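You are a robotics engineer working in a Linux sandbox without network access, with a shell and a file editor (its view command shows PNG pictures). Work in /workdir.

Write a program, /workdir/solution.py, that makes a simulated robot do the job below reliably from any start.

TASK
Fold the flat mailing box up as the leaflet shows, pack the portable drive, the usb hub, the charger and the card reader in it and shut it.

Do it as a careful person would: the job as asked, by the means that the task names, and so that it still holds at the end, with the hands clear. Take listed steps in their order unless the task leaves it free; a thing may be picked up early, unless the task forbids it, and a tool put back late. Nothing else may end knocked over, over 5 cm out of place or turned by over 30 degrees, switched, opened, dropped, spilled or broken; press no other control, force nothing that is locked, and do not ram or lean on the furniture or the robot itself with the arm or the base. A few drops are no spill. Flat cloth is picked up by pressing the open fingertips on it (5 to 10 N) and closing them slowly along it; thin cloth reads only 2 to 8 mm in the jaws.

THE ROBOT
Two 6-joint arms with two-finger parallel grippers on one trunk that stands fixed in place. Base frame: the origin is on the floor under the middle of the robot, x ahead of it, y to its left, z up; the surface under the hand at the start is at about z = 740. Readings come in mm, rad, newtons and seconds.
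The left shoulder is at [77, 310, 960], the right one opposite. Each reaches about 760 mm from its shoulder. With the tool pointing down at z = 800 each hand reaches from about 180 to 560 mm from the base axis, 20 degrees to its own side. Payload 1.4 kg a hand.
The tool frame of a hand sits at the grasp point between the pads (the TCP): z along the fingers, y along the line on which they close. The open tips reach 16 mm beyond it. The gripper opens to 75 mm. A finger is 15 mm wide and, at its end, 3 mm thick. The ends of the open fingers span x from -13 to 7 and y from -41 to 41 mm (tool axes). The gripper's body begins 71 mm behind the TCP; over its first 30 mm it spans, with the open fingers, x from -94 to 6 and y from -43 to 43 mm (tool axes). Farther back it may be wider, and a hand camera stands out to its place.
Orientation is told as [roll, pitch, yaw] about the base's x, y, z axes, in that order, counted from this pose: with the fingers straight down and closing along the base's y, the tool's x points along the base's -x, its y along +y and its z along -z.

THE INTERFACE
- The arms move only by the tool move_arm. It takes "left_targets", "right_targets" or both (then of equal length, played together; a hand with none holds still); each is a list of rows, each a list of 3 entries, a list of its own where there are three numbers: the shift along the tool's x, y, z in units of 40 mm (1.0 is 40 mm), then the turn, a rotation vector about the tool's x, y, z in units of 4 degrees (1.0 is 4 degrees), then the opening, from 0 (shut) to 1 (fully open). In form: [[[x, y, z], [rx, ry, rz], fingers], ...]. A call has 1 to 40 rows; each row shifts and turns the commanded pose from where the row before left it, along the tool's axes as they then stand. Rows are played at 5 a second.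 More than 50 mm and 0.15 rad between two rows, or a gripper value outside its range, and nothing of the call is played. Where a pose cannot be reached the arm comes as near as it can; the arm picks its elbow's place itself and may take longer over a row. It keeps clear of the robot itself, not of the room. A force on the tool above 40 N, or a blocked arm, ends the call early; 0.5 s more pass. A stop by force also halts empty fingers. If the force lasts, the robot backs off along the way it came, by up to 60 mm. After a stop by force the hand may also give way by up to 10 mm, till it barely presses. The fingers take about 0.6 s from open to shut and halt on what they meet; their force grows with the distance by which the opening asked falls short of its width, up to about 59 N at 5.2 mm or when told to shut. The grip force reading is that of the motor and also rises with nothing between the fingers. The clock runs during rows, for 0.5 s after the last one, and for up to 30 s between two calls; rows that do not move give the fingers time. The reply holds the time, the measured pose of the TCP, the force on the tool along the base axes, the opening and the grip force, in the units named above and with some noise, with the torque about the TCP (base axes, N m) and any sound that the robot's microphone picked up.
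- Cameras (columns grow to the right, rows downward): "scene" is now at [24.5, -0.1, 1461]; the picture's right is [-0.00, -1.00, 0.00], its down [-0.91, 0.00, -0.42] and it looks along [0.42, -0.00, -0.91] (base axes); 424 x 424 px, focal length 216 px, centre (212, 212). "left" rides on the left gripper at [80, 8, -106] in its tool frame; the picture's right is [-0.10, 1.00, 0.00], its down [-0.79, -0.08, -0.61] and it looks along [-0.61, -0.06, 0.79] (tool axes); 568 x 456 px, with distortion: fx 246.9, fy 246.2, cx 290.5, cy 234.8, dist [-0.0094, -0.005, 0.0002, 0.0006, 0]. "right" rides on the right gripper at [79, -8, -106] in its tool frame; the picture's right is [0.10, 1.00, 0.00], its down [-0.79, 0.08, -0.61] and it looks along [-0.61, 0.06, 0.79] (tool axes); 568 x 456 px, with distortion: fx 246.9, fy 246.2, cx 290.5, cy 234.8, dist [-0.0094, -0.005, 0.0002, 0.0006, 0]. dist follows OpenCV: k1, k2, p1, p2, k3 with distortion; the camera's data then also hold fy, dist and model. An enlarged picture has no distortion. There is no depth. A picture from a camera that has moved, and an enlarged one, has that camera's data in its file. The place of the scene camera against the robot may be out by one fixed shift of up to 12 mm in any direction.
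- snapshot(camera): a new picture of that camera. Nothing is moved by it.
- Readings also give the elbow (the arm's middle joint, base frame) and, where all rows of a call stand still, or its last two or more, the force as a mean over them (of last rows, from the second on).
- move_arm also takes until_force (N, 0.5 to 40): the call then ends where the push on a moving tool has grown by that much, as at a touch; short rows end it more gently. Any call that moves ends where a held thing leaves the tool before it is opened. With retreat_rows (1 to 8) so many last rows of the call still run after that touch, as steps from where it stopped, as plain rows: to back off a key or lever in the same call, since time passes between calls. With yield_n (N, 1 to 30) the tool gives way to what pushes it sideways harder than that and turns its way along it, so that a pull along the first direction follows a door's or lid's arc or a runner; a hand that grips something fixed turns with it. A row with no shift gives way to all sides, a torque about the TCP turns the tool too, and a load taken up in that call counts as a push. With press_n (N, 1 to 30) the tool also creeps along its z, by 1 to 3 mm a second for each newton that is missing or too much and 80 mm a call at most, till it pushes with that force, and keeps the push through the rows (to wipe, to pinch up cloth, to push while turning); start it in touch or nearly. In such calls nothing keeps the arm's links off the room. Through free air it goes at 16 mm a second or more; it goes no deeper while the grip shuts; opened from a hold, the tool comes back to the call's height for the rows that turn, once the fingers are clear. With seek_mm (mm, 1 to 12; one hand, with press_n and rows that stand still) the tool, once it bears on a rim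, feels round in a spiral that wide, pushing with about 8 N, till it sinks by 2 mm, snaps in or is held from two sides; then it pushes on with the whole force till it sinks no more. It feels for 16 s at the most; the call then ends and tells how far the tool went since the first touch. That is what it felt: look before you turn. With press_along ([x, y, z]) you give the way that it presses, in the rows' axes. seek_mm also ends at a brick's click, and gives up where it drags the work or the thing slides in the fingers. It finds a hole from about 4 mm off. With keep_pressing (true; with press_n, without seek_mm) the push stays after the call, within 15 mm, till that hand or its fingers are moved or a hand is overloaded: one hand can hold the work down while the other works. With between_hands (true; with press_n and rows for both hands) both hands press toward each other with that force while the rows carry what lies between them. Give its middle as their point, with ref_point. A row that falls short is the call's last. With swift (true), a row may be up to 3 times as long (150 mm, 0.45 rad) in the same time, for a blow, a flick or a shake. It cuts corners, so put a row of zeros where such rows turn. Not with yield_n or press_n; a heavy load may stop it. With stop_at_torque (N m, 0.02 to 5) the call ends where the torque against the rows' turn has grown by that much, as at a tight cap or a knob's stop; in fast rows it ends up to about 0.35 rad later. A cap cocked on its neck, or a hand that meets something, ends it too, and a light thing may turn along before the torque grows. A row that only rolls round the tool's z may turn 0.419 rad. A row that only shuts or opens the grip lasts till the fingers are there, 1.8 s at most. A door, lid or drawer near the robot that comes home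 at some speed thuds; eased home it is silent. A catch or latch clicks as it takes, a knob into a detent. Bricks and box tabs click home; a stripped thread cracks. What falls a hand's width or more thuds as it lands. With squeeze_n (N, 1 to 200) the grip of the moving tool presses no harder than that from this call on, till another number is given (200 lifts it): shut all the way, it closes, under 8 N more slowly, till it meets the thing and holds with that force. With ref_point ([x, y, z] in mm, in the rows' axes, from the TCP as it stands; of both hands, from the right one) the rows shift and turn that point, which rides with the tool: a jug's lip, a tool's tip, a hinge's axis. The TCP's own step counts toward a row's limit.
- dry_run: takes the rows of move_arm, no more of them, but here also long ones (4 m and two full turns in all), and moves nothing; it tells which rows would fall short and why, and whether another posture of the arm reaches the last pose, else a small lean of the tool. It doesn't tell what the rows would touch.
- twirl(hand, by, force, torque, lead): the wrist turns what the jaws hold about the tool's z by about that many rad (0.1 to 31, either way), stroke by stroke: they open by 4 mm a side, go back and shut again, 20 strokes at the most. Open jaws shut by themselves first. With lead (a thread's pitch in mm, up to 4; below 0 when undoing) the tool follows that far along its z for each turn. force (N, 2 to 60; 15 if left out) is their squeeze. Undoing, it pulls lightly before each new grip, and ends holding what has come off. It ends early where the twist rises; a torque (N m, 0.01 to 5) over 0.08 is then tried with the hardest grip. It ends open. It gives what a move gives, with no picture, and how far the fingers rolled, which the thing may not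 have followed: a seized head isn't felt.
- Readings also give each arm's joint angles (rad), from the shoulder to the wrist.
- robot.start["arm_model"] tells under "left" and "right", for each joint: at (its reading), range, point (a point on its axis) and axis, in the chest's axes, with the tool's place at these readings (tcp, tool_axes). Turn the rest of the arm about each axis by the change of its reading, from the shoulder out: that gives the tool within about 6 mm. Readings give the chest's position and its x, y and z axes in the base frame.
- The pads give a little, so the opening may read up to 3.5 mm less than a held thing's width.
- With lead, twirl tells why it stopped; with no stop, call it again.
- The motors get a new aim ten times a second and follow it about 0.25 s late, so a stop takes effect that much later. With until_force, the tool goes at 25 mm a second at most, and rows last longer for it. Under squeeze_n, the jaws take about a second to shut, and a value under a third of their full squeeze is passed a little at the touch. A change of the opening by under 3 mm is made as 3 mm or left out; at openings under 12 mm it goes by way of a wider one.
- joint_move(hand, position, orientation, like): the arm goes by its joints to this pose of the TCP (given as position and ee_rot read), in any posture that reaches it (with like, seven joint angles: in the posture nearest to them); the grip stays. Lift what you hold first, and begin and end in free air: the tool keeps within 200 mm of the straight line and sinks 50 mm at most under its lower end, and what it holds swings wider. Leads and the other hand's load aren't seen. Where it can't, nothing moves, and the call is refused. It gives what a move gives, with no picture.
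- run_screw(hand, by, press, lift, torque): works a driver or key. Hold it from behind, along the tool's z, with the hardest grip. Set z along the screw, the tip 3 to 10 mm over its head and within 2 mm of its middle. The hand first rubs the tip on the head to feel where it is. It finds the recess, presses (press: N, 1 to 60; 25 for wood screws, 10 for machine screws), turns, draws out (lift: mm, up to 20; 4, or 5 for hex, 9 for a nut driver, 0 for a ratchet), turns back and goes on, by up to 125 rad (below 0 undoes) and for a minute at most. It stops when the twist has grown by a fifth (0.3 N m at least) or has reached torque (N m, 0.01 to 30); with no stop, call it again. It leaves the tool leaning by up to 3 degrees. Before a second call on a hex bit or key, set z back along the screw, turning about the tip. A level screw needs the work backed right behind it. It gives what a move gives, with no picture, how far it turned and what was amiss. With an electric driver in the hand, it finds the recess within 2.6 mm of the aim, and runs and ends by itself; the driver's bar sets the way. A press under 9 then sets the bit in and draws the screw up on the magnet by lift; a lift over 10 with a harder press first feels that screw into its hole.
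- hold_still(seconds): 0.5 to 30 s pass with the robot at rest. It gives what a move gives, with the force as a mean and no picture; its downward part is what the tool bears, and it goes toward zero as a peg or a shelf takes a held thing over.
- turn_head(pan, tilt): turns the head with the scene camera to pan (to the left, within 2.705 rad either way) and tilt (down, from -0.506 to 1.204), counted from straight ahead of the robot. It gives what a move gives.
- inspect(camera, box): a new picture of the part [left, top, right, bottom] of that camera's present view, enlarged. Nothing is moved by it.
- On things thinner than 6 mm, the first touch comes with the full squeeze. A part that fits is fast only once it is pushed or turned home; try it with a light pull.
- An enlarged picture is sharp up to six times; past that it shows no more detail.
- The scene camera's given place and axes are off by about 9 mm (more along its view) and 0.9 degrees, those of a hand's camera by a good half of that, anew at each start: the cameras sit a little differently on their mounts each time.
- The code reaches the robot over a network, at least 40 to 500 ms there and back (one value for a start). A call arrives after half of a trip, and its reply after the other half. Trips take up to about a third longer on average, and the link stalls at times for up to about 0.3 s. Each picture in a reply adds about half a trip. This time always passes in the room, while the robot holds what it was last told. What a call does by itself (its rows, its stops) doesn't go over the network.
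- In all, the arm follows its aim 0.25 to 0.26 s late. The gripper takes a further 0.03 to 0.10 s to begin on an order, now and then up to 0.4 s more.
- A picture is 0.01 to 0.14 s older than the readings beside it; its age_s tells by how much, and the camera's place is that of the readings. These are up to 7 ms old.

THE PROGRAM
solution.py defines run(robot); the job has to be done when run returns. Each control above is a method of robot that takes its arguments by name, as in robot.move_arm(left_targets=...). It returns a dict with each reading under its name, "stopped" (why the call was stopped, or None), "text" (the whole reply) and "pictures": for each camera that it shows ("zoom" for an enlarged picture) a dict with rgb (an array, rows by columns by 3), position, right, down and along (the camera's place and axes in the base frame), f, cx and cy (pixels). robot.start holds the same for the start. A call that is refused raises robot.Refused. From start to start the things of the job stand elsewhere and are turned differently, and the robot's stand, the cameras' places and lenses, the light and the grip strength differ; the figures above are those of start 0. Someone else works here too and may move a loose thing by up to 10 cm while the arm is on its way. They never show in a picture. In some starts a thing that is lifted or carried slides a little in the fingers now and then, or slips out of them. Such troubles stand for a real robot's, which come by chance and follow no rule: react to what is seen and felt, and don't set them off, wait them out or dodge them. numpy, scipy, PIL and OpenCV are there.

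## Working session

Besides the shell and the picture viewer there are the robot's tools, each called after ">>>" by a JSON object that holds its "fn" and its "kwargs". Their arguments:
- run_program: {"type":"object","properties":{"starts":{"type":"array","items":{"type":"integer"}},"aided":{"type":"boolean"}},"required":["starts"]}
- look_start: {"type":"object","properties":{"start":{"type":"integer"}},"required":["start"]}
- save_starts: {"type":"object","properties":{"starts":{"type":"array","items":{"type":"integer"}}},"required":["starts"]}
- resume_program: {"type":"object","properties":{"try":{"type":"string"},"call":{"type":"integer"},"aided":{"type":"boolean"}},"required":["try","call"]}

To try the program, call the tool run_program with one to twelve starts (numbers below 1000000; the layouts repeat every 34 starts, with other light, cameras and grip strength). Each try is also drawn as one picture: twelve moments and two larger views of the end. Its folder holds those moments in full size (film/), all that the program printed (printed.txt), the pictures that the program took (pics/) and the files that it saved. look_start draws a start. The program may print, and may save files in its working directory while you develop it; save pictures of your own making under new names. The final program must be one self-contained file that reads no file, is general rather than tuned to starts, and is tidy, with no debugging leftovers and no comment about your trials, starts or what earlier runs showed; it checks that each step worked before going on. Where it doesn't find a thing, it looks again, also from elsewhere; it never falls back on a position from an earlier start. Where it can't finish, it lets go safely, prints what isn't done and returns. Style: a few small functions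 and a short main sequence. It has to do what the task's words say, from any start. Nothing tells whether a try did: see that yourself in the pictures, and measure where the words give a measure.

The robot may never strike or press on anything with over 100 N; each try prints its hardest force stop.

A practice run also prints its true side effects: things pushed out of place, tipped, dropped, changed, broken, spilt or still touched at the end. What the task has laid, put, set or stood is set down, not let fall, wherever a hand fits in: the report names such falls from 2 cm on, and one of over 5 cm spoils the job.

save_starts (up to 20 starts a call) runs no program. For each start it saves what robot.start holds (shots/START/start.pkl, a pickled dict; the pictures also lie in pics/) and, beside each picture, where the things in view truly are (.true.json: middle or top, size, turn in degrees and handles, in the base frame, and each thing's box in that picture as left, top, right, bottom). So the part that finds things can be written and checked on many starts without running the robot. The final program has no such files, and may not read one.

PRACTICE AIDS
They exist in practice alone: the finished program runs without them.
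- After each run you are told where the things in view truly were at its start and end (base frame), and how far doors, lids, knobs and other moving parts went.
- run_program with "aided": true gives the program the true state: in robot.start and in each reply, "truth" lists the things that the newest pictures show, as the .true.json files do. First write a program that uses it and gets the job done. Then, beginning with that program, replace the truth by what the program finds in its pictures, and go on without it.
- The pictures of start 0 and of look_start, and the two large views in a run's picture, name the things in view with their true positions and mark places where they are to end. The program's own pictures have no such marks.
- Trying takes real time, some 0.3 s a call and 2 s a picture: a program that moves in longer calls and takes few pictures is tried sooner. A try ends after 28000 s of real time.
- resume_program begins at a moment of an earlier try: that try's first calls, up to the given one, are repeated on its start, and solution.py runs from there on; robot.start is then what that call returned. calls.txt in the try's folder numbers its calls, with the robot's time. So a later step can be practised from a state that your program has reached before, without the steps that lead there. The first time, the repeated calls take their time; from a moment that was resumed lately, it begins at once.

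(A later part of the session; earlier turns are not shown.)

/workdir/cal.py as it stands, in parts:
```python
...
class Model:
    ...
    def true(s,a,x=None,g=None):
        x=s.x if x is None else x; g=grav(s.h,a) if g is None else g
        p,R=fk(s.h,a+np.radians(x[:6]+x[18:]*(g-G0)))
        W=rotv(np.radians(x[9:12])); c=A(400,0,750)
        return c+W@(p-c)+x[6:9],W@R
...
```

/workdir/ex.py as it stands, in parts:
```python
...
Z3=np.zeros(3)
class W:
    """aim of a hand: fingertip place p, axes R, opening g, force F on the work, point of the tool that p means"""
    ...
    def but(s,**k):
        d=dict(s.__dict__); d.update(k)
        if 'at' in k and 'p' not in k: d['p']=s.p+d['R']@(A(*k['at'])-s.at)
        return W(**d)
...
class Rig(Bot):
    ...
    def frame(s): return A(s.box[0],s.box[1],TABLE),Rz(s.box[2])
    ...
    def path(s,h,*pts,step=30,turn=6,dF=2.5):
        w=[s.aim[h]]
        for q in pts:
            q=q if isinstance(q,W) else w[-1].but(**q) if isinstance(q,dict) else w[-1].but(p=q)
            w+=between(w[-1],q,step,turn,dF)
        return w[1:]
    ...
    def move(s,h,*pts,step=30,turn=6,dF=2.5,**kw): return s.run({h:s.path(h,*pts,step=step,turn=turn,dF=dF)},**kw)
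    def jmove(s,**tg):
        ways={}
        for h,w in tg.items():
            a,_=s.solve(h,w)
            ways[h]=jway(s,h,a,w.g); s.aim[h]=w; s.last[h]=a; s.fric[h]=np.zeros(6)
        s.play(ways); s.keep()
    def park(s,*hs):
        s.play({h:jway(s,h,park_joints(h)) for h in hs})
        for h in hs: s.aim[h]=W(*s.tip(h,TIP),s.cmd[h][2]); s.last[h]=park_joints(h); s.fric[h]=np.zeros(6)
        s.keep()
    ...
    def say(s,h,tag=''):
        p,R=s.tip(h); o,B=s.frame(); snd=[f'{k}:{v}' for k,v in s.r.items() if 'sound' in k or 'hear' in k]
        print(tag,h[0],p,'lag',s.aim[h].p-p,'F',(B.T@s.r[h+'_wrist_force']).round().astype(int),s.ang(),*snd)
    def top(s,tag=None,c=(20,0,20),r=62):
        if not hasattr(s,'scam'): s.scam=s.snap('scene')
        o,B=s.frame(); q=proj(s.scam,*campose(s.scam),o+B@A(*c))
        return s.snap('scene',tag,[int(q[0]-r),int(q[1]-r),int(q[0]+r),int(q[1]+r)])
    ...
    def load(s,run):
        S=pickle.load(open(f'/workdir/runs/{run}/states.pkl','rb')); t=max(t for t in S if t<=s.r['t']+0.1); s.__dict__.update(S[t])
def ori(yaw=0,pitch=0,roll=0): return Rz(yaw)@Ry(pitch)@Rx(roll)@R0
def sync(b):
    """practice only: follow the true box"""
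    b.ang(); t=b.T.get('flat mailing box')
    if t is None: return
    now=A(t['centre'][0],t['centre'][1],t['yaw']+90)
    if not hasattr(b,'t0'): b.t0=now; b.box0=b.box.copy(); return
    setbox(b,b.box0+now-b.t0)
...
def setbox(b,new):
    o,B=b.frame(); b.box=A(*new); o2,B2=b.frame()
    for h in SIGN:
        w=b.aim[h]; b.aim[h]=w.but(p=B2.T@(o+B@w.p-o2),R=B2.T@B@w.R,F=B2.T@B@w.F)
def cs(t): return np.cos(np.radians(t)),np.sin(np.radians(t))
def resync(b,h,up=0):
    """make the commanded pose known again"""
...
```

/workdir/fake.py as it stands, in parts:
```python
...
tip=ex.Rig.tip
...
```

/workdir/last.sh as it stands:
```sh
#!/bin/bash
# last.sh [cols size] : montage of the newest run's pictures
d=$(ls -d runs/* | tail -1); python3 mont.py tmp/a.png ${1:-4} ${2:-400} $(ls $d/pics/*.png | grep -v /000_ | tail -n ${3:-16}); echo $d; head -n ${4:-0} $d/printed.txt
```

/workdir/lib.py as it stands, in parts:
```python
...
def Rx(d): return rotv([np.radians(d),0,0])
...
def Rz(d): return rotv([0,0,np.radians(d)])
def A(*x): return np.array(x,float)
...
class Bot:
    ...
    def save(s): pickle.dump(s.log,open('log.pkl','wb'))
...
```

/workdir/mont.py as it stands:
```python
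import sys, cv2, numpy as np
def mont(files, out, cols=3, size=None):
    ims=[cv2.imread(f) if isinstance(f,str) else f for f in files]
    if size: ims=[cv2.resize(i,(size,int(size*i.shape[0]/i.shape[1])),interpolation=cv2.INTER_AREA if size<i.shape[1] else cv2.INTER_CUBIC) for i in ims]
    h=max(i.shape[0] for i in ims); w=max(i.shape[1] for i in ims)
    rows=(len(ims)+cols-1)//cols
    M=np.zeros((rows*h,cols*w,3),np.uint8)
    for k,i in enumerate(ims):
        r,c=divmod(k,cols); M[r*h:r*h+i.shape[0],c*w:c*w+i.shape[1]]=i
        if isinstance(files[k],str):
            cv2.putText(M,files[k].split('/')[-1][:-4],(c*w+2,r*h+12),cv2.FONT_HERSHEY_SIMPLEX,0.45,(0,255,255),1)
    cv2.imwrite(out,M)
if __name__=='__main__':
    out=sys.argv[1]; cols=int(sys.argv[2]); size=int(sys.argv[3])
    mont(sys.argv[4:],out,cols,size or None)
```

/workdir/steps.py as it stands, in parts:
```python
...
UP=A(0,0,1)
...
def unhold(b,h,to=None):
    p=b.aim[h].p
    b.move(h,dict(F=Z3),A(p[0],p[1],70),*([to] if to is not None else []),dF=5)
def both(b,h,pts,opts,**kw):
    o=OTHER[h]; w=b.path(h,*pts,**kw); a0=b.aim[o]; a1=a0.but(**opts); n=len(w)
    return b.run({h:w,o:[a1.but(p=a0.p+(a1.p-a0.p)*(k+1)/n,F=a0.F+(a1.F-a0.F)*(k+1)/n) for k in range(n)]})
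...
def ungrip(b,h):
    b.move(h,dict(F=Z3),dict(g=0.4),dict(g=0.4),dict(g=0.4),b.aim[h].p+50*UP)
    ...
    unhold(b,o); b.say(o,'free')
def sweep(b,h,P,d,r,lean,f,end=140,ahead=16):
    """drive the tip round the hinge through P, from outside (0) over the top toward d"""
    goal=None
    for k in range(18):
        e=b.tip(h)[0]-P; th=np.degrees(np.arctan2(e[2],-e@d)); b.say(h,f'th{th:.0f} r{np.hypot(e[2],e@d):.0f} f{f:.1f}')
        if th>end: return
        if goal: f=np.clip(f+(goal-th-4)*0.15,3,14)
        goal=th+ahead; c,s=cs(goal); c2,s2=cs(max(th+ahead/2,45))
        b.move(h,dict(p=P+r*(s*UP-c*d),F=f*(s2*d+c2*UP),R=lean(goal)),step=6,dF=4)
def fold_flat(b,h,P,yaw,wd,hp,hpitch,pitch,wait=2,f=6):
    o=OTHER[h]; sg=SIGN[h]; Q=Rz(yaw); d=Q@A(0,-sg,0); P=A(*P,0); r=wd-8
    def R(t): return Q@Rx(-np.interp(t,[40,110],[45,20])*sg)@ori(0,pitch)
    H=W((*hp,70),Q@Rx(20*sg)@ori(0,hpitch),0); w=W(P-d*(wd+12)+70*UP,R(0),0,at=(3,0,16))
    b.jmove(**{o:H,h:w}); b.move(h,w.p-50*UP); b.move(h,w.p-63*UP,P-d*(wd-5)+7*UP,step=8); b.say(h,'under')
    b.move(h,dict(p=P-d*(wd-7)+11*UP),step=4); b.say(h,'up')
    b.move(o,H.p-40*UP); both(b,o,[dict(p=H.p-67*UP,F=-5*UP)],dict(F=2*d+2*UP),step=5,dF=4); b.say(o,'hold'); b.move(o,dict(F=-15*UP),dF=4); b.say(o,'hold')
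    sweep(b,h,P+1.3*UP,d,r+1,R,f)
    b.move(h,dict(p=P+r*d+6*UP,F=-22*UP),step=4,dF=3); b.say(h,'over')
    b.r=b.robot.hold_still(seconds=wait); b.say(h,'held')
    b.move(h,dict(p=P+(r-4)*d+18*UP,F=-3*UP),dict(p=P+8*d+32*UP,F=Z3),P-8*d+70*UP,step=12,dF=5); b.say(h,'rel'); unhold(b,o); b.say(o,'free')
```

```bash
cd /workdir; sed -n 8,32p runs/050_start0/printed.txt | sed 's/[LR][BF]E=[0-9]* //g; s/[LR]S=[0-9]* //g; s/[IF]W=[0-9]* //g; s/WT=[0-9]* //'; ./last.sh 2 600 1
```

```text
under r [ 188.  -126.8    5.6] lag [2.  0.8 1.4] F [ 1 -1  0] BW=8 L=-1 RLW=1 | 353,-29,741 y-3 t0
up r [ 185.1 -124.5    6.4] lag [4.9 0.5 4.6] F [0 0 0] BW=9 L=-1 RLW=1 | 352,-28,741 y-3 t0
hold l [172.   47.4   7.3] lag [ 8.  -2.4 -4.3] F [-4  3 10] BW=11 LLW=3 RLW=10 | 351,-26,759 y-2 t11
hold l [169.9  48.9   4. ] lag [10.1 -3.9 -1. ] F [-5  4 23] BW=11 LLW=2 RLW=19 | 351,-26,755 y-2 t11
th13 r25 f6.0 r [ 186.2 -121.7    7.1] lag [ 3.8 -2.3  3.9] F [ 3 -1 -4] BW=11 LLW=2 RLW=19 | 351,-26,755 y-2 t11
th20 r25 f6.0 r [ 186.2 -120.     9.8] lag [ 3.8 -0.5  4.7] F [-2 -2 -4] BW=11 LLW=2 RLW=23 | 351,-26,755 y-2 t11
th44 r25 f6.7 r [ 186.9 -115.2   18.7] lag [ 3.1 -3.5 -1.5] F [ 1 -5 -3] BW=11 LLW=2 RLW=38 | 351,-27,755 y-2 t11
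th71 r28 f5.0 r [ 187.1 -106.    27.9] lag [ 2.9 -4.6 -3.2] F [-1 -5 -2] BW=11 LLW=2 RLW=60 | 351,-27,755 y-2 t11
th77 r28 f3.0 r [ 187.1 -103.3   28.8] lag [ 2.9  5.1 -0.5] F [-2 -4  1] BW=11 LLW=2 RLW=67 | 351,-27,755 y-2 t11
th87 r29 f3.9 r [187.  -98.3  30.4] lag [ 3.   2.7 -2.1] F [-2 -5  1] BW=11 LLW=2 RLW=75 | 351,-27,755 y-2 t11
th103 r30 f4.2 r [187.2 -90.3  30.4] lag [ 2.8 -0.4 -2.8] F [-3 -6  1] BW=11 LLW=2 RLW=91 | 351,-27,755 y-2 t11
th113 r29 f3.7 r [187.7 -85.8  27.6] lag [ 2.3  1.9 -2.6] F [-3 -5  2] BW=11 LLW=2 RLW=101 | 351,-27,755 y-2 t11
th121 r27 f4.0 r [188.9 -82.9  24.8] lag [ 1.1  2.9 -2.6] F [ 0 -5  3] BW=11 LLW=2 RLW=109 | 351,-27,755 y-2 t11
th129 r27 f4.6 r [188.7 -80.2  22.2] lag [ 1.3  2.9 -2.5] F [-1 -5  4] BW=11 LLW=2 RLW=118 | 351,-27,755 y-2 t11
th144 r28 f5.2 r [188.3 -74.3  17.6] lag [ 1.7 -0.7 -0.8] F [-3 -3  5] BW=11 LLW=2 RLW=137 | 351,-27,755 y-2 t11
over r [185.9 -72.1   2. ] lag [4.1 1.1 4. ] F [ 0  0 22] BW=11 LLW=2 RLW=172 | 351,-27,755 y-2 t11
held r [185.6 -72.3   1.8] lag [4.4 1.3 4.2] F [-1  0 22] BW=11 LLW=2 RLW=172 | 351,-27,755 y-2 t11
rel r [ 189.1 -107.3   67.8] lag [0.9 2.3 2.2] F [ 0  0 -1] BW=11 LLW=2 RLW=100 | 351,-27,755 y-2 t11
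free l [181.   43.9  71.4] lag [-1.   1.1 -1.4] F [ 0  0 -1] BW=12 LLW=2 RLW=100 | 351,-27,741 y-2 t0
under l [188.9 125.6   5.2] lag [1.1 0.4 1.8] F [-1  0  0] BW=12 LLW=2 RLW=100 | 351,-27,741 y-2 t0
up l [188.1 124.5   6.2] lag [ 1.9 -0.5  4.8] F [ 0  0 -1] BW=12 LLW=1 RLW=100 | 351,-27,741 y-2 t0
hold r [172.9 -48.7   8.8] lag [ 7.1  3.7 -5.8] F [-5 -3 12] BW=12 LLW=10 RLW=100 | 348,-30,764 y-3 t13
hold r [171.  -49.6   3.1] lag [ 9.   4.6 -0.1] F [-2 -2 19] BW=12 LLW=26 RLW=100 | 348,-29,757 y-3 t12
th16 r26 f6.0 l [188.2 122.    8.3] lag [1.8 2.  2.7] F [ 1  0 -5] BW=12 LLW=26 RLW=100 | 348,-29,757 y-3 t12
th35 r24 f6.0 l [188.2 117.   15.2] lag [1.8 3.  0.3] F [ 1  3 -4] BW=12 LLW=40 RLW=100 | 348,-29,757 y-3 t12
runs/050_start0
```

View /workdir/tmp/a.png

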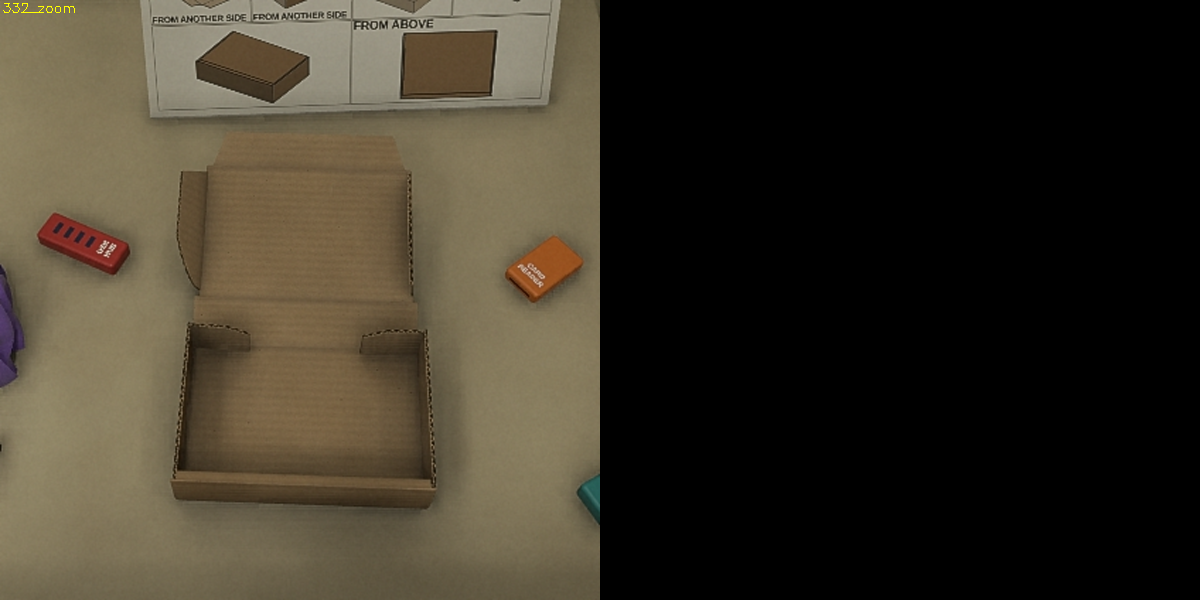

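```bash
cd /workdir; python3 - <<'E'
import json,glob,numpy as np
from lib import *
acc={}
for s in range(20):
    T={}
    for f in glob.glob(f'shots/{s}/pics/*.true.json'):
        for t in json.load(open(f))['things']: T[t['name']]=t
    b=T['flat mailing box']; Q=Rz(-b['yaw']-90)
    for n,t in T.items():
        if 'pivot' in t: acc.setdefault(n[17:],[]).append(np.r_[(Q@(A(*t['pivot'])-b['centre']))[:2],(Q@(A(*t['centre'])-b['centre']))[:2]])
for n,v in acc.items(): print(n,len(v),np.mean(v,0))
E
```

```text
right side 17 [   0.2 -101.7    0.1 -124.3]
right front ear 19 [ -68.1 -124.8  -96.7 -124.1]
front wall 19 [-71.4  -0.1 -94.2  -0.1]
wall top 18 [-116.5   -0.3 -120.    -0.1]
inner wall 15 [-123.3   -0.1 -145.5   -0.1]
right back ear 12 [  68.2 -124.9   93.7 -124. ]
back wall 18 [71.7 -0.1 94.4 -0.1]
left front ear 17 [-68.2 124.7 -96.6 124. ]
left side 16 [  0.2 101.5   0.2 124. ]
right lid wing 5 [ 183.5  -97.   186.1 -114.1]
left back ear 13 [ 68.4 124.8  93.9 123.8]
left lid wing 5 [183.4  97.1 186.2 114.1]
```

```bash
cd /workdir; python3 - <<'E'
import pickle,numpy as np; np.set_printoptions(precision=2,suppress=True,linewidth=170)
for c in('cal0','cal9'):
    D=pickle.load(open(f'/workdir/{c}.pkl','rb'))
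    np.set_printoptions(precision=2)
    for h in('left','right'): print(c,h,D[h].x[:6],D[h].x[6:12],D[h].x[12:18],D[h].x[18:])
E
cat t7.py t8.py
```

```text
cal0 left [ 0.32  0.48  0.57 -7.99 -0.9   4.05] [-7.3   3.37 10.37 -0.06 -1.49  0.1 ] [ 3.77  0.45 -3.12 -0.12  0.13  0.34] [ 0.    0.11 -0.16  0.39  1.03  2.35]
cal0 right [-0.21  0.56  0.67 -1.23  0.61  0.83] [22.71  1.22  7.11 -0.03 -0.57  0.07] [-4.27 -4.25 -0.91  0.26 -0.58  0.3 ] [-0.    0.03  0.02  0.49  1.55  0.32]
cal9 left [ 0.02 -0.07  0.86  0.27  0.15 -1.52] [ 11.61 -14.27   2.28   0.04  -1.11   0.03] [-0.59 -4.44  5.76  0.18 -0.33  0.24] [-0.    0.1  -0.17  0.58  0.94  1.83]
cal9 right [-0.31 -0.56  1.33  0.29  0.8   3.81] [13.42 -8.71  0.22 -0.67 -0.31  0.06] [-1.63  1.8   7.56 -0.22 -0.28 -0.54] [-0.    0.06  0.07  0.32  0.66  1.45]
from cal import *
import json
ims=[]
for s in range(20):
    pic=pickle.load(open(f'shots/{s}/start.pkl','rb'))['pictures']['scene']
    x,y=np.meshgrid(np.arange(950,100,-2.),np.arange(450,-450,-2.),indexing='ij')
    q=proj(pic,*campose(pic),np.stack([x,y,0*x+740],-1)).astype(np.float32)
    im=cv2.remap(pic['rgb'],q[...,0],q[...,1],cv2.INTER_LINEAR)[...,::-1].copy()
    for X in range(200,950,100): cv2.line(im,(0,(950-X)//2),(12,(950-X)//2),(0,255,255)); cv2.putText(im,str(X),(12,(950-X)//2+4),0,0.35,(0,255,255))
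    cv2.putText(im,str(s),(400,20),0,0.6,(0,255,0),2); ims.append(im)
cv2.imwrite('tmp/a.png',cv2.resize(np.vstack([np.hstack(ims[i:i+5]) for i in range(0,20,5)]),None,fx=0.85,fy=0.85,interpolation=cv2.INTER_AREA))
from cal import *
import sys
D=pickle.load(open('runs/007_start0/cal.pkl','rb')); box=D['box']
best=[]
for h in ('left','right'):
    for v in D[h][0]:
        c,R=v['cam']; X=Rz(box[2])@A(-110,50*SIGN[h],0)+A(box[0],box[1],742.6); q=proj(v['pic'],c,R,X)
        if 60<q[0]<500 and 40<q[1]<300: best.append((np.linalg.norm(c-X),h,v))
best.sort(key=lambda t:t[0]); ims=[]
for d,h,v in best[:4]:
    u,w=np.meshgrid(np.arange(-180,-50,0.2),np.arange(0,110,0.2)*SIGN[h],indexing='ij')
    X=np.stack([u,w,0*u],-1)@Rz(box[2]).T+A(box[0],box[1],742.6); q=proj(v['pic'],*v['cam'],X).astype(np.float32)
    im=cv2.remap(v['pic']['rgb'],q[...,0],q[...,1],cv2.INTER_CUBIC)[...,::-1].copy()
    for uu in range(-180,-50,10): cv2.line(im,(0,(uu+180)*5),(12,(uu+180)*5),(0,255,255)); cv2.putText(im,str(uu),(14,(uu+180)*5+4),0,0.35,(0,255,255))
    ims.append(im); print(d,h)
cv2.imwrite('tmp/a.png',np.hstack(ims[:3]))
```

```bash
cd /workdir; python3 - <<'E'
s=open('steps.py').read()
s=s.replace("e=b.tip(h)[0]-P; th=","e=b.tip(h)[0]-0.8*b.aim[h].F*[1,1,0]-P; th=")
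s=s.replace("b.move(h,dict(p=P+r*(s*UP-c*d),F=f*(s2*d+c2*UP),R=lean(goal)),step=6,dF=4)","b.move(h,dict(p=P+r*(s*UP-c*d)+0.8*f*s2*d,F=f*(s2*d+c2*UP),R=lean(goal)),step=6,dF=4)")
s=s.replace("""    b.move(h,dict(p=P-d*(wd-7)+11*UP),step=4); b.say(h,'up')
    b.move(o,H.p-40*UP); both(b,o,[dict(p=H.p-67*UP,F=-5*UP)],dict(F=2*d+2*UP),step=5,dF=4); b.say(o,'hold'); b.move(o,dict(F=-15*UP),dF=4); b.say(o,'hold')
""","""    b.move(o,H.p-40*UP); both(b,o,[dict(p=H.p-67*UP,F=-3*UP)],dict(F=0.7*d+1.5*UP),step=5,dF=4); b.say(o,'hold'); both(b,o,[dict(F=-15*UP)],dict(F=2*d+3*UP),dF=4); b.say(o,'hold')
    P=P+d*np.clip((b.tip(o)[0]-H.p)@d*0.7,-5,5)
""")
s=s.replace("f=np.clip(f+(goal-th-4)*0.15,3,14)","f=np.clip(f+(goal-th-4)*0.1,3.5,14)").replace("ahead=16","ahead=20")
s+='''def turn_box(b,to):
    h='right'; w=W((-68,0,28),Rx(14)@ori(90),0.4); b.jmove(right=w.but(p=w.p+50*UP)); b.move(h,w); b.move(h,dict(g=0)); b.say(h,f"grip {b.r[h+'_opening']}")
    w=b.aim[h]; o,B=b.frame(); way=[]
    for k in np.linspace(0,1,21)[1:]:
        x=b.box+(A(*to)-b.box)*k; Q=B.T@Rz(x[2]); way.append(w.but(p=B.T@(A(x[0],x[1],TABLE)-o)+Q@w.p,R=Q@w.R))
    b.run({h:way}); setbox(b,to); b.say(h,'turned'); ungrip(b,h); b.say(h,'free')
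'''
open('steps.py','w').write(s)
E
cat > solution.py <<'E'
import sys; sys.path.insert(0,'/workdir')
from steps import *
def run(robot):
    b=Rig(robot,'/workdir/cal0.pkl')
    try: go(b)
    finally: b.save()
def go(b):
    b.t0=A(350,-32,0); b.box0=b.box.copy(); resync(b,'left'); resync(b,'right'); b.top(c=(100,0,20),r=70); sync(b)
    fold_flat(b,'left',(190,97),0,36,(180,-45),-28,-16); b.park('left'); sync(b)
    turn_box(b,(400,60,-90)); b.park('right'); b.top(c=(100,0,20),r=75); sync(b); print(b.box)
    fold_flat(b,'right',(251,0),90,38,(140,0),0,-5,wait=8,f=7)
    b.park('left','right'); b.top(c=(100,0,20),r=75); b.say('right')
E
python3 fake.py; tail -1 runs/050_start0/calls.txt
```

```text
277 535.6 s inspectTraceback (most recent call last):
  File "/workdir/fake.py", line 21, in <module>
    f=Fake(); runpy.run_path('solution.py')['run'](f); print('ok',f.t)
              ~~~~~~~~~~~~~~~~~~~~~~~~~~~~~~~~~~~~^^^
  File "solution.py", line 5, in run
    try: go(b)
         ~~^^^
  File "solution.py", line 10, in go
    turn_box(b,(400,60,-90)); b.park('right'); b.top(c=(100,0,20),r=75); sync(b); print(b.box)
    ~~~~~~~~^^^^^^^^^^^^^^^^
  File "/workdir/steps.py", line 204, in turn_box
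    b.run({h:way}); setbox(b,to); b.say(h,'turned'); ungrip(b,h); b.say(h,'free')
                                                     ~~~~~~^^^^^
  File "/workdir/steps.py", line 67, in ungrip
    b.move(h,dict(F=Z3),dict(g=0.4),dict(g=0.4),dict(g=0.4),b.aim[h].p+50*UP)
    ~~~~~~^^^^^^^^^^^^^^^^^^^^^^^^^^^^^^^^^^^^^^^^^^^^^^^^^^^^^^^^^^^^^^^^^^^
  File "/workdir/ex.py", line 54, in move
    def move(s,h,*pts,step=30,turn=6,dF=2.5,**kw): return s.run({h:s.path(h,*pts,step=step,turn=turn,dF=dF)},**kw)
                                                          ~~~~~^^^^^^^^^^^^^^^^^^^^^^^^^^^^^^^^^^^^^^^^^^^^^^^^^^^
  File "/workdir/ex.py", line 45, in run
    a,d=s.solve(h,w)
        ~~~~~~~^^^^^
  File "/workdir/ex.py", line 32, in solve
    if min(m,(a+d-LO).min(),(HI-a-d).min())<0.02: raise RuntimeError(f'{h} cannot reach {w.p} {np.degrees(a)} {np.degrees(d)}')
                                                  ^^^^^^^^^^^^^^^^^^^^^^^^^^^^^^^^^^^^^^^^^^^^^^^^^^^^^^^^^^^^^^^^^^^^^^^^^^^^^
RuntimeError: right cannot reach [-68.   0.  78.] [ 53.5  71.9  23.   76.8 -11.4 -53.4] [0. 0. 0. 0. 0. 0.]
```

```bash
cd /workdir; sed -i "s/w=W((-68,0,28),Rx(14)@ori(90),0.4)/w=W((-68,-15,28),Rx(24)@ori(90),0.4)/" steps.py; python3 fake.py
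```

```text
[400.  60. -90.]
ok 80.0
```

>>> {"fn": "resume_program", "kwargs": {"try": "runs/050_start0", "call": 277, "aided": true}}

```text
start 0: the program ran to its end; ended at 623 s after 42 calls; force stops 0; side effects: none; picture: runs/051_start0/film.png
truly, at the start (base frame, mm): flat mailing box middle [350.0, -32.0, 741.0], turned -90.0 degrees; portable drive middle [295.0, 263.0, 748.0], turned -107.0 degrees; flat mailing box inside top [352.0, -32.0, 743.0], turned -90.0 degrees; usb hub middle [529.0, 177.0, 749.0], turned -27.0 degrees; charger middle [278.0, -281.0, 750.0], turned 28.0 degrees; card reader middle [498.0, -258.0, 748.0], turned -143.0 degrees; key brush middle [245.0, 445.0, 781.0], turned -90.0 degrees; lens pen middle [245.0, 505.0, 773.0], turned -90.0 degrees; flat mailing box right side middle [350.0, -156.0, 741.0], turned to 0.0 degrees (shut 90.0, open 0.0); flat mailing box right front ear middle [253.0, -156.0, 741.0], turned to -0.0 degrees (shut 90.0, open 0.0); air bulb middle [245.0, 385.0, 784.0], turned -90.0 degrees; flat mailing box front wall middle [256.0, -32.0, 741.0], turned to -0.0 degrees (shut 90.0, open 0.0); flat mailing box wall top middle [230.0, -32.0, 741.0], turned to -0.0 degrees (shut 90.0, open 0.0); flat mailing box inner wall middle [205.0, -32.0, 741.0], turned to 0.0 degrees (shut 90.0, open 0.0); flat mailing box right back ear middle [444.0, -156.0, 741.0], turned to 0.0 degrees (shut 90.0, open 0.0); flat mailing box back wall middle [445.0, -32.0, 741.0], turned to -0.0 degrees (shut 90.0, open 0.0)
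truly, at the end (base frame, mm): flat mailing box middle [377.0, 63.0, 741.0], turned -179.0 degrees; portable drive middle [295.0, 263.0, 748.0], turned -107.0 degrees; flat mailing box inside top [377.0, 62.0, 743.0], turned -179.0 degrees; usb hub middle [529.0, 177.0, 749.0], turned -27.0 degrees; charger middle [278.0, -281.0, 750.0], turned 28.0 degrees; card reader middle [498.0, -258.0, 748.0], turned -143.0 degrees; key brush middle [245.0, 445.0, 781.0], turned -90.0 degrees; air bulb middle [245.0, 385.0, 784.0], turned -90.0 degrees; lens pen middle [245.0, 505.0, 773.0], turned -90.0 degrees; flat mailing box lid flap middle [383.0, -192.0, 795.0], turned to 44.4 degrees (shut 90.0, open 0.0); purple cloth middle [446.0, 296.0, 760.0], its own corners [[392.0, 222.0, 742.0], [460.0, 269.0, 741.0], [571.0, 291.0, 741.0], [341.0, 377.0, 741.0]], 31% lying open; flat mailing box right lid wing middle [287.0, -118.0, 783.0], turned to 99.7 degrees (shut 90.0, open 0.0); kit tray middle [426.0, 540.0, 753.0], turned -90.0 degrees; flat mailing box wall top middle [375.0, 132.0, 787.0], turned to 90.4 degrees (shut 90.0, open 0.0); flat mailing box front wall middle [375.0, 135.0, 764.0], turned to 89.4 degrees (shut 90.0, open 0.0); flat mailing box lid middle [381.0, -117.0, 766.0], turned to -0.4 degrees (shut 90.0, open 0.0)
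truly, parts that move: flat mailing box right side turns from 90 (shut) to 0 (open) degrees: 0 at the start, 0 to 89.4 on the way, 89.3 at the end; flat mailing box right front ear turns from 90 (shut) to 0 (open) degrees: -0 at the start, -0 to 89.6 on the way, 89.6 at the end; flat mailing box front wall turns from 90 (shut) to 0 (open) degrees: -0 at the start, -0 to 89.6 on the way, 89.4 at the end; flat mailing box wall top turns from 90 (shut) to 0 (open) degrees: -0 at the start, -0 to 91.9 on the way, 90.4 at the end; flat mailing box inner wall turns from 90 (shut) to 0 (open) degrees: 0 at the start, 0 to 89 on the way, 88.7 at the end; flat mailing box right back ear turns from 90 (shut) to 0 (open) degrees: 0 at the start, 0 to 92 on the way, 91.8 at the end; flat mailing box back wall turns from 90 (shut) to 0 (open) degrees: -0 at the start, -0 to 33.6 on the way, 12.7 at the end; flat mailing box right lid wing turns from 90 (shut) to 0 (open) degrees: 1.4 at the start, 1.3 to 172 on the way, 99.7 at the end
9 WT=92 | 347,-27,742 y-2 t0
turned r [-68.7 -16.7  27.6] lag [0.7 1.7 0.4] F [ 2 -1  0] BW=13 FW=90 IW=89 LBE=92 LS=92 RBE=92 RFE=90 RS=89 WT=92 | 378,61,744 y-90 t1
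free r [-67.3 -14.   76.3] lag [-0.7 -1.   1.7] F [-4  2  0] BW=13 FW=89 IW=89 LBE=92 LS=92 RBE=92 RFE=90 RS=89 WT=90 | 378,61,741 y-90 t0
[399.   60.8 -89.8]
under r [283.9  -1.5   6.7] lag [0.1 1.5 0.3] F [ 0  0 -1] BW=13 LBE=92 LLW=56 LS=92 L=-1 RBE=92 RLW=100 RS=89 WT=90 | 378,61,741 y-90 t0
hold l [138.1  -3.2   3.7] lag [ 1.9  3.2 -0.7] F [-2  0  5] BW=13 IW=89 LBE=92 LLW=56 LS=92 L=5 LF=2 RBE=92 RLW=100 RS=89 | 379,59,757 y-90 t13
hold l [136.2  -2.9   2.4] lag [3.8 2.9 0.6] F [-3  0 19] BW=13 IW=89 LBE=92 LLW=56 LS=92 L=4 LF=7 RBE=92 RLW=100 RS=89 | 379,59,757 y-90 t13
th14 r34 f7.0 r [280.   -1.5   9.8] lag [ 4.   1.5 -2.8] F [ 3  1 -2] BW=13 IW=89 LBE=92 LLW=56 LS=92 L=4 LF=7 RBE=92 RLW=100 RS=89 | 379,59,757 y-90 t13
th38 r39 f7.0 r [274.8  -0.2  24.9] lag [-4.8  0.2 -6.1] F [11  1 -2] BW=13 IW=89 LBE=92 LLW=56 LS=92 L=7 LF=15 RBE=92 RLW=100 RS=89 | 378,60,757 y-89 t13
th39 r39 f6.3 r [275.1   1.6  26.2] lag [-14.   -1.6   1.4] F [11  0 -1] BW=13 IW=89 LBE=92 LLW=56 LS=92 L=8 LF=15 RBE=92 RLW=100 RS=89 | 378,61,757 y-89 t13
th50 r38 f7.7 r [268.2   3.3  30.9] lag [-8.8 -3.3 -3. ] F [ 8  1 -1] BW=13 IW=89 LBE=92 LLW=56 LS=92 L=5 LF=37 RBE=92 RLW=100 RS=89 | 377,62,757 y-89 t13
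th109 r49 f8.2 r [227.    0.3  47.3] lag [ 26.1  -0.3 -16.8] F [ 0  0 -1] BW=13 IW=89 LBE=92 LLW=56 LS=92 LF=47 RBE=92 RLW=100 RS=89 | 377,62,757 y-89 t13
th139 r43 f4.0 r [213.1   0.3  29.3] lag [13.  -0.3 -3.8] F [ 1 -2  0] BW=13 IW=89 LBE=92 LLW=56 LS=92 LF=46 RBE=92 RLW=100 RS=89 | 377,62,757 y-89 t13
th168 r33 f3.5 r [214.2  -2.3   8.4] lag [3.7 2.3 3.9] F [0 1 1] BW=13 IW=89 LBE=92 LLW=56 LS=92 LF=46 RBE=92 RLW=100 RS=89 | 377,62,757 y-89 t13
over r [220.5  -4.    2. ] lag [-2.2  4.   4. ] F [ 0  0 23] BW=13 IW=89 LBE=92 LLW=56 LS=92 LF=46 RBE=92 RLW=100 RS=89 | 377,62,757 y-89 t13
held r [220.5  -4.1   2. ] lag [-2.2  4.1  4. ] F [ 0  1 24] BW=13 IW=89 LBE=92 LLW=56 LS=92 LF=46 RBE=92 RLW=100 RS=89 | 377,62,757 y-89 t13
rel r [257.2   0.4  70.7] lag [-0.9 -0.4 -0.7] F [-1 -1 -1] BW=13 IW=89 LBE=92 LLW=56 LS=92 LF=46 RBE=92 RLW=100 RS=89 | 377,62,757 y-89 t13
free l [139.4   1.6  71.2] lag [ 0.6 -1.6 -1.2] F [-1  1  0] BW=13 LBE=92 LLW=56 LS=92 LF=45 RBE=92 RLW=100 RS=89 WT=90 | 377,64,741 y-89 t0
 r [ 448.5 -128.2  226.2] lag [0. 0. 0.] F [ 0  1 -1] FW=89 LF=44 RFE=90 RLW=100 WT=90 | 377,63,741 y-89 t0
```

```bash
cd /workdir; cat > pr.sh <<'E'
#!/bin/bash
d=$(ls -d runs/* | tail -1); sed -n ${1:-1},${2:-200}p $d/printed.txt | sed 's/[LR][BF]E=[0-9]* //g; s/[LR]S=[0-9]* //g; s/[IF]W=[0-9]* //g; s/WT=[0-9]* //'
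E
chmod +x pr.sh; ./pr.sh 3 20; ./last.sh 2 600 2
```

```text
under l [189.4 126.7   7.7] lag [ 0.6  1.3 -0.7] F [-1  1  0] BW=13 LLW=56 RLW=100 | 347,-28,741 y-2 t0
hold r [172.  -49.9   5.8] lag [ 8.   4.9 -2.8] F [-3 -2  9] BW=12 LLW=56 RLW=100 | 349,-28,757 y-3 t12
hold r [169.8 -51.6   2.8] lag [10.2  6.6  0.2] F [-3 -3 19] BW=12 LLW=56 RLW=100 | 349,-28,757 y-3 t12
th30 r27 f6.0 l [189.4 114.4  14.7] lag [ 0.6 13.6 -7.7] F [1 0 0] BW=12 LLW=56 RLW=100 | 349,-28,757 y-3 t12
th102 r55 f6.0 l [190.6  77.9  55.1] lag [ -0.6  29.9 -31.7] F [ 0  0 -2] BW=12 LLW=56 RLW=100 | 349,-28,757 y-3 t13
th154 r37 f3.5 l [180.7  56.4  17.9] lag [ 9.3 18.2  8. ] F [ 4 -1  1] BW=12 LLW=56 RLW=100 | 349,-28,757 y-3 t13
over l [174.5  68.2   2.6] lag [15.5 -3.8  3.4] F [-4  4 27] BW=12 LLW=56 RLW=100 | 349,-28,757 y-3 t13
held l [174.6  68.1   2.6] lag [15.4 -3.7  3.4] F [-4  2 25] BW=12 LLW=56 RLW=100 | 349,-28,757 y-3 t13
rel l [189.7 100.   67.1] lag [0.3 0.4 2.9] F [1 0 0] BW=12 LLW=56 RLW=100 | 349,-28,757 y-3 t12
free r [182.3 -43.5  71.9] lag [-2.3 -1.5 -1.9] F [0 0 0] BW=13 LLW=56 RLW=100 | 348,-28,741 y-2 t0
grip 8.7 r [-69.7 -17.8  25.1] lag [1.7 2.8 2.9] F [ 0 -1  1] BW=13 | 347,-27,742 y-2 t0
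turned r [-68.7 -16.7  27.6] lag [0.7 1.7 0.4] F [ 2 -1  0] BW=13 | 378,61,744 y-90 t1
free r [-67.3 -14.   76.3] lag [-0.7 -1.   1.7] F [-4  2  0] BW=13 | 378,61,741 y-90 t0
[399.   60.8 -89.8]
under r [283.9  -1.5   6.7] lag [0.1 1.5 0.3] F [ 0  0 -1] BW=13 LLW=56 L=-1 RLW=100 | 378,61,741 y-90 t0
hold l [138.1  -3.2   3.7] lag [ 1.9  3.2 -0.7] F [-2  0  5] BW=13 LLW=56 L=5 LF=2 RLW=100 | 379,59,757 y-90 t13
hold l [136.2  -2.9   2.4] lag [3.8 2.9 0.6] F [-3  0 19] BW=13 LLW=56 L=4 LF=7 RLW=100 | 379,59,757 y-90 t13
th14 r34 f7.0 r [280.   -1.5   9.8] lag [ 4.   1.5 -2.8] F [ 3  1 -2] BW=13 LLW=56 L=4 LF=7 RLW=100 | 379,59,757 y-90 t13
runs/051_start0
```

View /workdir/tmp/a.png

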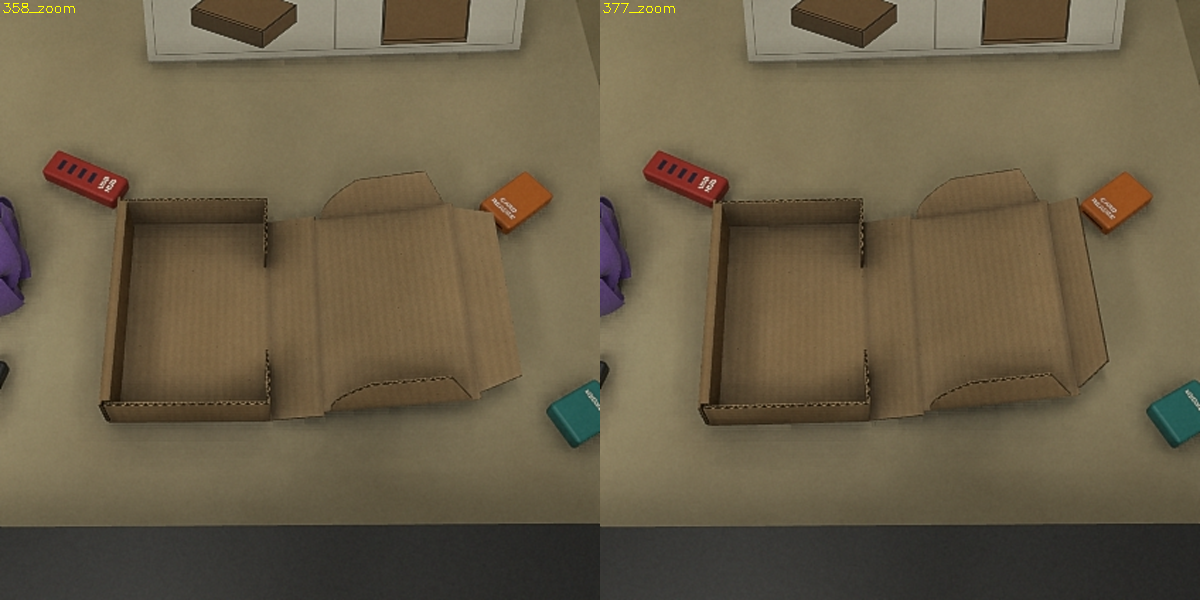

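```bash
cd /workdir; python3 - <<'E'
s=open('steps.py').read()
i=s.index("def sweep"); j=s.index("def turn_box")
s=s[:i]+'''def corner(R,d=-UP):
    """the corner of the shut fingertips that leads in direction d"""
    e=R.T@d; return A(6.5 if e[0]>0 else -7.5,np.sign(e[1])*2.5,16)
def sweep(b,h,P,d,r,lean,f,end=140,ahead=18):
    """drive the tip round the hinge through P, from outside (0) over the top toward d"""
    goal=None
    for k in range(18):
        e=b.tip(h)[0]-0.8*b.aim[h].F*[1,1,0]-P; th=np.degrees(np.arctan2(e[2],-e@d)); rho=np.hypot(e[2],e@d); b.say(h,f'th{th:.0f} r{rho:.0f} f{f:.1f}')
        if th>end: return
        if goal: f=np.clip(f+(goal-th-4)*0.1,3.5,14)
        goal=th+ahead; c,s=cs(goal); c2,s2=cs(max(th+ahead/2,45)); F=f*(s2*d+c2*UP)+np.clip((r-rho)*0.3,-2,2)*(s2*UP-c2*d)
        b.move(h,dict(p=P+r*(s*UP-c*d)+0.8*F*[1,1,0],F=F,R=lean(goal)),step=6,dF=4)
def fold_flat(b,h,P,yaw,wd,hp,hR,pitch,wait=2,f=6,hF=15,t0=0):
    o=OTHER[h]; sg=SIGN[h]; Q=Rz(yaw); d=Q@A(0,-sg,0); P=A(*P,0); r=wd-10
    def R(t): return Q@Rx(-np.interp(t,[40,110],[45,25])*sg)@ori(0,pitch)
    H=W((*hp,70),Q@hR,0,at=corner(Q@hR)); w=W(P-d*(wd+12)+70*UP,R(0),0,at=(3,0,16))
    b.jmove(**{o:H,h:w}); b.move(h,w.p-50*UP); b.move(h,w.p-62*UP,P-d*(wd-7)+8*UP,step=8); b.say(h,'under')
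    b.move(o,H.p-40*UP); both(b,o,[dict(p=H.p-68*UP,F=-3*UP)],dict(F=(0.7*d+1.5*UP)*(not t0)),step=5,dF=4); b.say(o,'hold'); both(b,o,[dict(F=-hF*UP)],dict(F=(2*d+3*UP)*(not t0)),dF=4); b.say(o,'hold')
    P=P+d*np.clip((b.tip(o)[0]-H.p)@d*0.7,-5,5)
    if t0: b.move(h,dict(p=P+r*(cs(t0)[1]*UP-cs(t0)[0]*d),F=1.5*d+UP),step=6)
    sweep(b,h,P+1.3*UP,d,r,R,f)
    b.move(h,dict(p=P+r*d+7*UP,F=-22*UP),step=4,dF=3); b.say(h,'over')
    b.r=b.robot.hold_still(seconds=wait); b.say(h,'held')
    b.move(h,dict(p=P+(r-4)*d+18*UP,F=-3*UP),dict(p=P+8*d+32*UP,F=Z3),P-8*d+70*UP,step=12,dF=5); b.say(h,'rel'); unhold(b,o); b.say(o,'free')
'''+s[j:]
open('steps.py','w').write(s)
s=open('solution.py').read()
s=s.replace("36,(180,-45),-28,-16)","37,(180,-45),Rx(20)@ori(0,-28),-16,t0=45,f=4.5)").replace("38,(140,0),0,-5,wait=8,f=7)","38,(183,0),Rx(-35)@ori(0,-5),-5,wait=8,f=7.5,hF=21)")
open('solution.py','w').write(s)
E
python3 fake.py
```

```text
[400.  60. -90.]
ok 82.20000000000002
```

>>> {"fn": "resume_program", "kwargs": {"try": "runs/050_start0", "call": 277, "aided": true}}

```text
start 0: the program ran to its end; ended at 627 s after 45 calls; force stops 0; side effects: none; picture: runs/052_start0/film.png
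truly, at the start (base frame, mm): flat mailing box middle [350.0, -32.0, 741.0], turned -90.0 degrees; portable drive middle [295.0, 263.0, 748.0], turned -107.0 degrees; flat mailing box inside top [352.0, -32.0, 743.0], turned -90.0 degrees; usb hub middle [529.0, 177.0, 749.0], turned -27.0 degrees; charger middle [278.0, -281.0, 750.0], turned 28.0 degrees; card reader middle [498.0, -258.0, 748.0], turned -143.0 degrees; key brush middle [245.0, 445.0, 781.0], turned -90.0 degrees; lens pen middle [245.0, 505.0, 773.0], turned -90.0 degrees; flat mailing box right side middle [350.0, -156.0, 741.0], turned to 0.0 degrees (shut 90.0, open 0.0); flat mailing box right front ear middle [253.0, -156.0, 741.0], turned to -0.0 degrees (shut 90.0, open 0.0); air bulb middle [245.0, 385.0, 784.0], turned -90.0 degrees; flat mailing box front wall middle [256.0, -32.0, 741.0], turned to -0.0 degrees (shut 90.0, open 0.0); flat mailing box wall top middle [230.0, -32.0, 741.0], turned to -0.0 degrees (shut 90.0, open 0.0); flat mailing box inner wall middle [205.0, -32.0, 741.0], turned to 0.0 degrees (shut 90.0, open 0.0); flat mailing box right back ear middle [444.0, -156.0, 741.0], turned to 0.0 degrees (shut 90.0, open 0.0); flat mailing box back wall middle [445.0, -32.0, 741.0], turned to -0.0 degrees (shut 90.0, open 0.0)
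truly, at the end (base frame, mm): flat mailing box middle [379.0, 58.0, 741.0], turned -180.0 degrees; portable drive middle [295.0, 263.0, 748.0], turned -107.0 degrees; flat mailing box inside top [379.0, 57.0, 743.0], turned -180.0 degrees; usb hub middle [529.0, 177.0, 749.0], turned -27.0 degrees; charger middle [278.0, -281.0, 750.0], turned 28.0 degrees; card reader middle [498.0, -258.0, 748.0], turned -143.0 degrees; key brush middle [245.0, 445.0, 781.0], turned -90.0 degrees; air bulb middle [245.0, 385.0, 784.0], turned -90.0 degrees; lens pen middle [245.0, 505.0, 773.0], turned -90.0 degrees; flat mailing box lid flap middle [380.0, -179.0, 797.0], turned to 103.1 degrees (shut 90.0, open 0.0); purple cloth middle [446.0, 296.0, 760.0], its own corners [[392.0, 222.0, 742.0], [460.0, 269.0, 741.0], [571.0, 291.0, 741.0], [341.0, 377.0, 741.0]], 31% lying open; flat mailing box right lid wing middle [286.0, -122.0, 783.0], turned to 99.7 degrees (shut 90.0, open 0.0); kit tray middle [426.0, 540.0, 753.0], turned -90.0 degrees; flat mailing box wall top middle [379.0, 127.0, 787.0], turned to 90.4 degrees (shut 90.0, open 0.0); flat mailing box lid middle [380.0, -122.0, 766.0], turned to -0.2 degrees (shut 90.0, open 0.0); flat mailing box front wall middle [379.0, 130.0, 764.0], turned to 89.4 degrees (shut 90.0, open 0.0)
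truly, parts that move: flat mailing box right side turns from 90 (shut) to 0 (open) degrees: 0 at the start, 0 to 89.4 on the way, 89.3 at the end; flat mailing box right front ear turns from 90 (shut) to 0 (open) degrees: -0 at the start, -0 to 89.6 on the way, 89.6 at the end; flat mailing box front wall turns from 90 (shut) to 0 (open) degrees: -0 at the start, -0 to 89.6 on the way, 89.4 at the end; flat mailing box wall top turns from 90 (shut) to 0 (open) degrees: -0 at the start, -0 to 91.9 on the way, 90.4 at the end; flat mailing box inner wall turns from 90 (shut) to 0 (open) degrees: 0 at the start, 0 to 89 on the way, 88.6 at the end; flat mailing box right back ear turns from 90 (shut) to 0 (open) degrees: 0 at the start, 0 to 91.9 on the way, 91.8 at the end; flat mailing box back wall turns from 90 (shut) to 0 (open) degrees: -0 at the start, -0 to 13.3 on the way, 12.9 at the end; flat mailing box left side turns from 90 (shut) to 0 (open) degrees: 91.6 at the start, 91.5 to 91.6 on the way, 91.5 at the end
 RBE=92 RFE=90 RS=89 WT=92 | 348,-28,742 y-2 t0
turned r [-68.  -15.7  26.3] lag [-0.   0.7  1.7] F [ 4 -2  0] BW=13 FW=90 IW=89 LBE=92 LS=92 RBE=92 RFE=90 RS=89 WT=92 | 378,60,743 y-90 t1
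free r [-67.3 -14.2  77.1] lag [-0.7 -0.8  0.9] F [0 0 0] BW=13 FW=89 IW=89 LBE=92 LS=92 RBE=92 RFE=90 RS=89 WT=90 | 379,60,741 y-90 t0
[400.   59.8 -89.8]
under r [281.2  -1.    6.4] lag [0.8 1.  1.6] F [ 0  2 -1] BW=13 LBE=92 LLW=100 LS=92 RBE=92 RLW=100 RS=89 WT=90 | 379,60,741 y-90 t0
hold l [179.8  -4.8   3.8] lag [ 3.2  4.8 -1.8] F [-2 -2  4] BW=13 IW=89 LBE=92 LLW=100 LS=92 L=4 LF=8 RBE=92 RLW=100 RS=89 | 379,57,757 y-90 t13
hold l [176.1  -3.9  -2.1] lag [6.9 3.9 4.1] F [-4 -3 24] BW=13 IW=89 LBE=92 LLW=100 LS=92 LF=21 RBE=92 RLW=100 RS=89 | 379,57,757 y-90 t13
th10 r36 f7.5 r [279.9  -1.2   7.5] lag [2.1 1.2 0.5] F [ 2 -1 -4] BW=13 IW=89 LBE=92 LLW=100 LS=92 LF=21 RBE=92 RLW=100 RS=89 | 379,57,757 y-90 t13
th49 r30 f7.5 r [260.5  -0.4  23.9] lag [ 5.   0.4 -9.5] F [ 6  1 -2] BW=13 IW=89 LBE=92 LLW=100 LS=92 LF=65 RBE=92 RLW=100 RS=89 | 379,57,757 y-90 t13
th64 r28 f5.0 r [254.7   0.2  26.1] lag [-1.2 -0.2  0.9] F [ 6  2 -2] BW=13 IW=89 LBE=92 LLW=100 LS=92 LF=81 RBE=92 RLW=100 RS=89 | 379,57,757 y-90 t13
th78 r26 f4.9 r [247.9   0.2  27. ] lag [-1.5 -0.2  2. ] F [ 6  0 -2] BW=13 IW=89 LBE=92 LLW=100 LS=92 LF=97 RBE=92 RLW=100 RS=89 | 379,57,757 y-90 t13
th104 r33 f4.9 r [234.3   1.2  33.8] lag [ 5.1 -1.2 -4.6] F [ 4 -1  0] BW=13 IW=89 LBE=92 LLW=100 LS=92 LF=119 RBE=92 RLW=100 RS=89 | 379,57,757 y-90 t13
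th124 r32 f3.7 r [226.3   1.4  27.6] lag [ 2.8 -1.4 -2.5] F [ 2 -1  3] BW=13 IW=89 LBE=92 LLW=100 LS=92 LF=136 RBE=92 RLW=100 RS=89 | 379,57,757 y-90 t13
th146 r30 f3.5 r [219.9   1.2  18.1] lag [ 2.8 -1.2  0.5] F [ 2 -1  3] BW=13 IW=89 LBE=92 LLW=100 LS=92 LF=154 RBE=92 RLW=100 RS=89 | 379,57,757 y-90 t13
over r [220.8  -0.5   5.6] lag [-2.7  0.5  1.4] F [ 2  0 25] BW=13 IW=89 LBE=92 LLW=100 LS=92 LF=172 RBE=92 RLW=100 RS=89 | 379,57,757 y-90 t13
held r [220.8  -0.5   5.6] lag [-2.6  0.5  1.4] F [ 1  0 25] BW=13 IW=89 LBE=92 LLW=100 LS=92 LF=172 RBE=92 RLW=100 RS=89 | 379,57,757 y-90 t13
rel r [254.3  -1.   69.3] lag [-0.2  1.   0.7] F [1 0 0] BW=13 IW=89 LBE=92 LLW=100 LS=92 LF=103 RBE=92 RLW=100 RS=89 | 379,57,757 y-90 t13
free l [182.9   1.3  72.8] lag [ 0.1 -1.3 -2.8] F [0 0 0] BW=13 LBE=92 LLW=100 LS=92 LF=103 RBE=92 RLW=100 RS=89 WT=90 | 379,58,741 y-90 t0
 r [ 446.4 -128.1  225.6] lag [0. 0. 0.] F [1 0 0] LF=103 RFE=90 RLW=100 WT=90 | 379,58,741 y-90 t0
```

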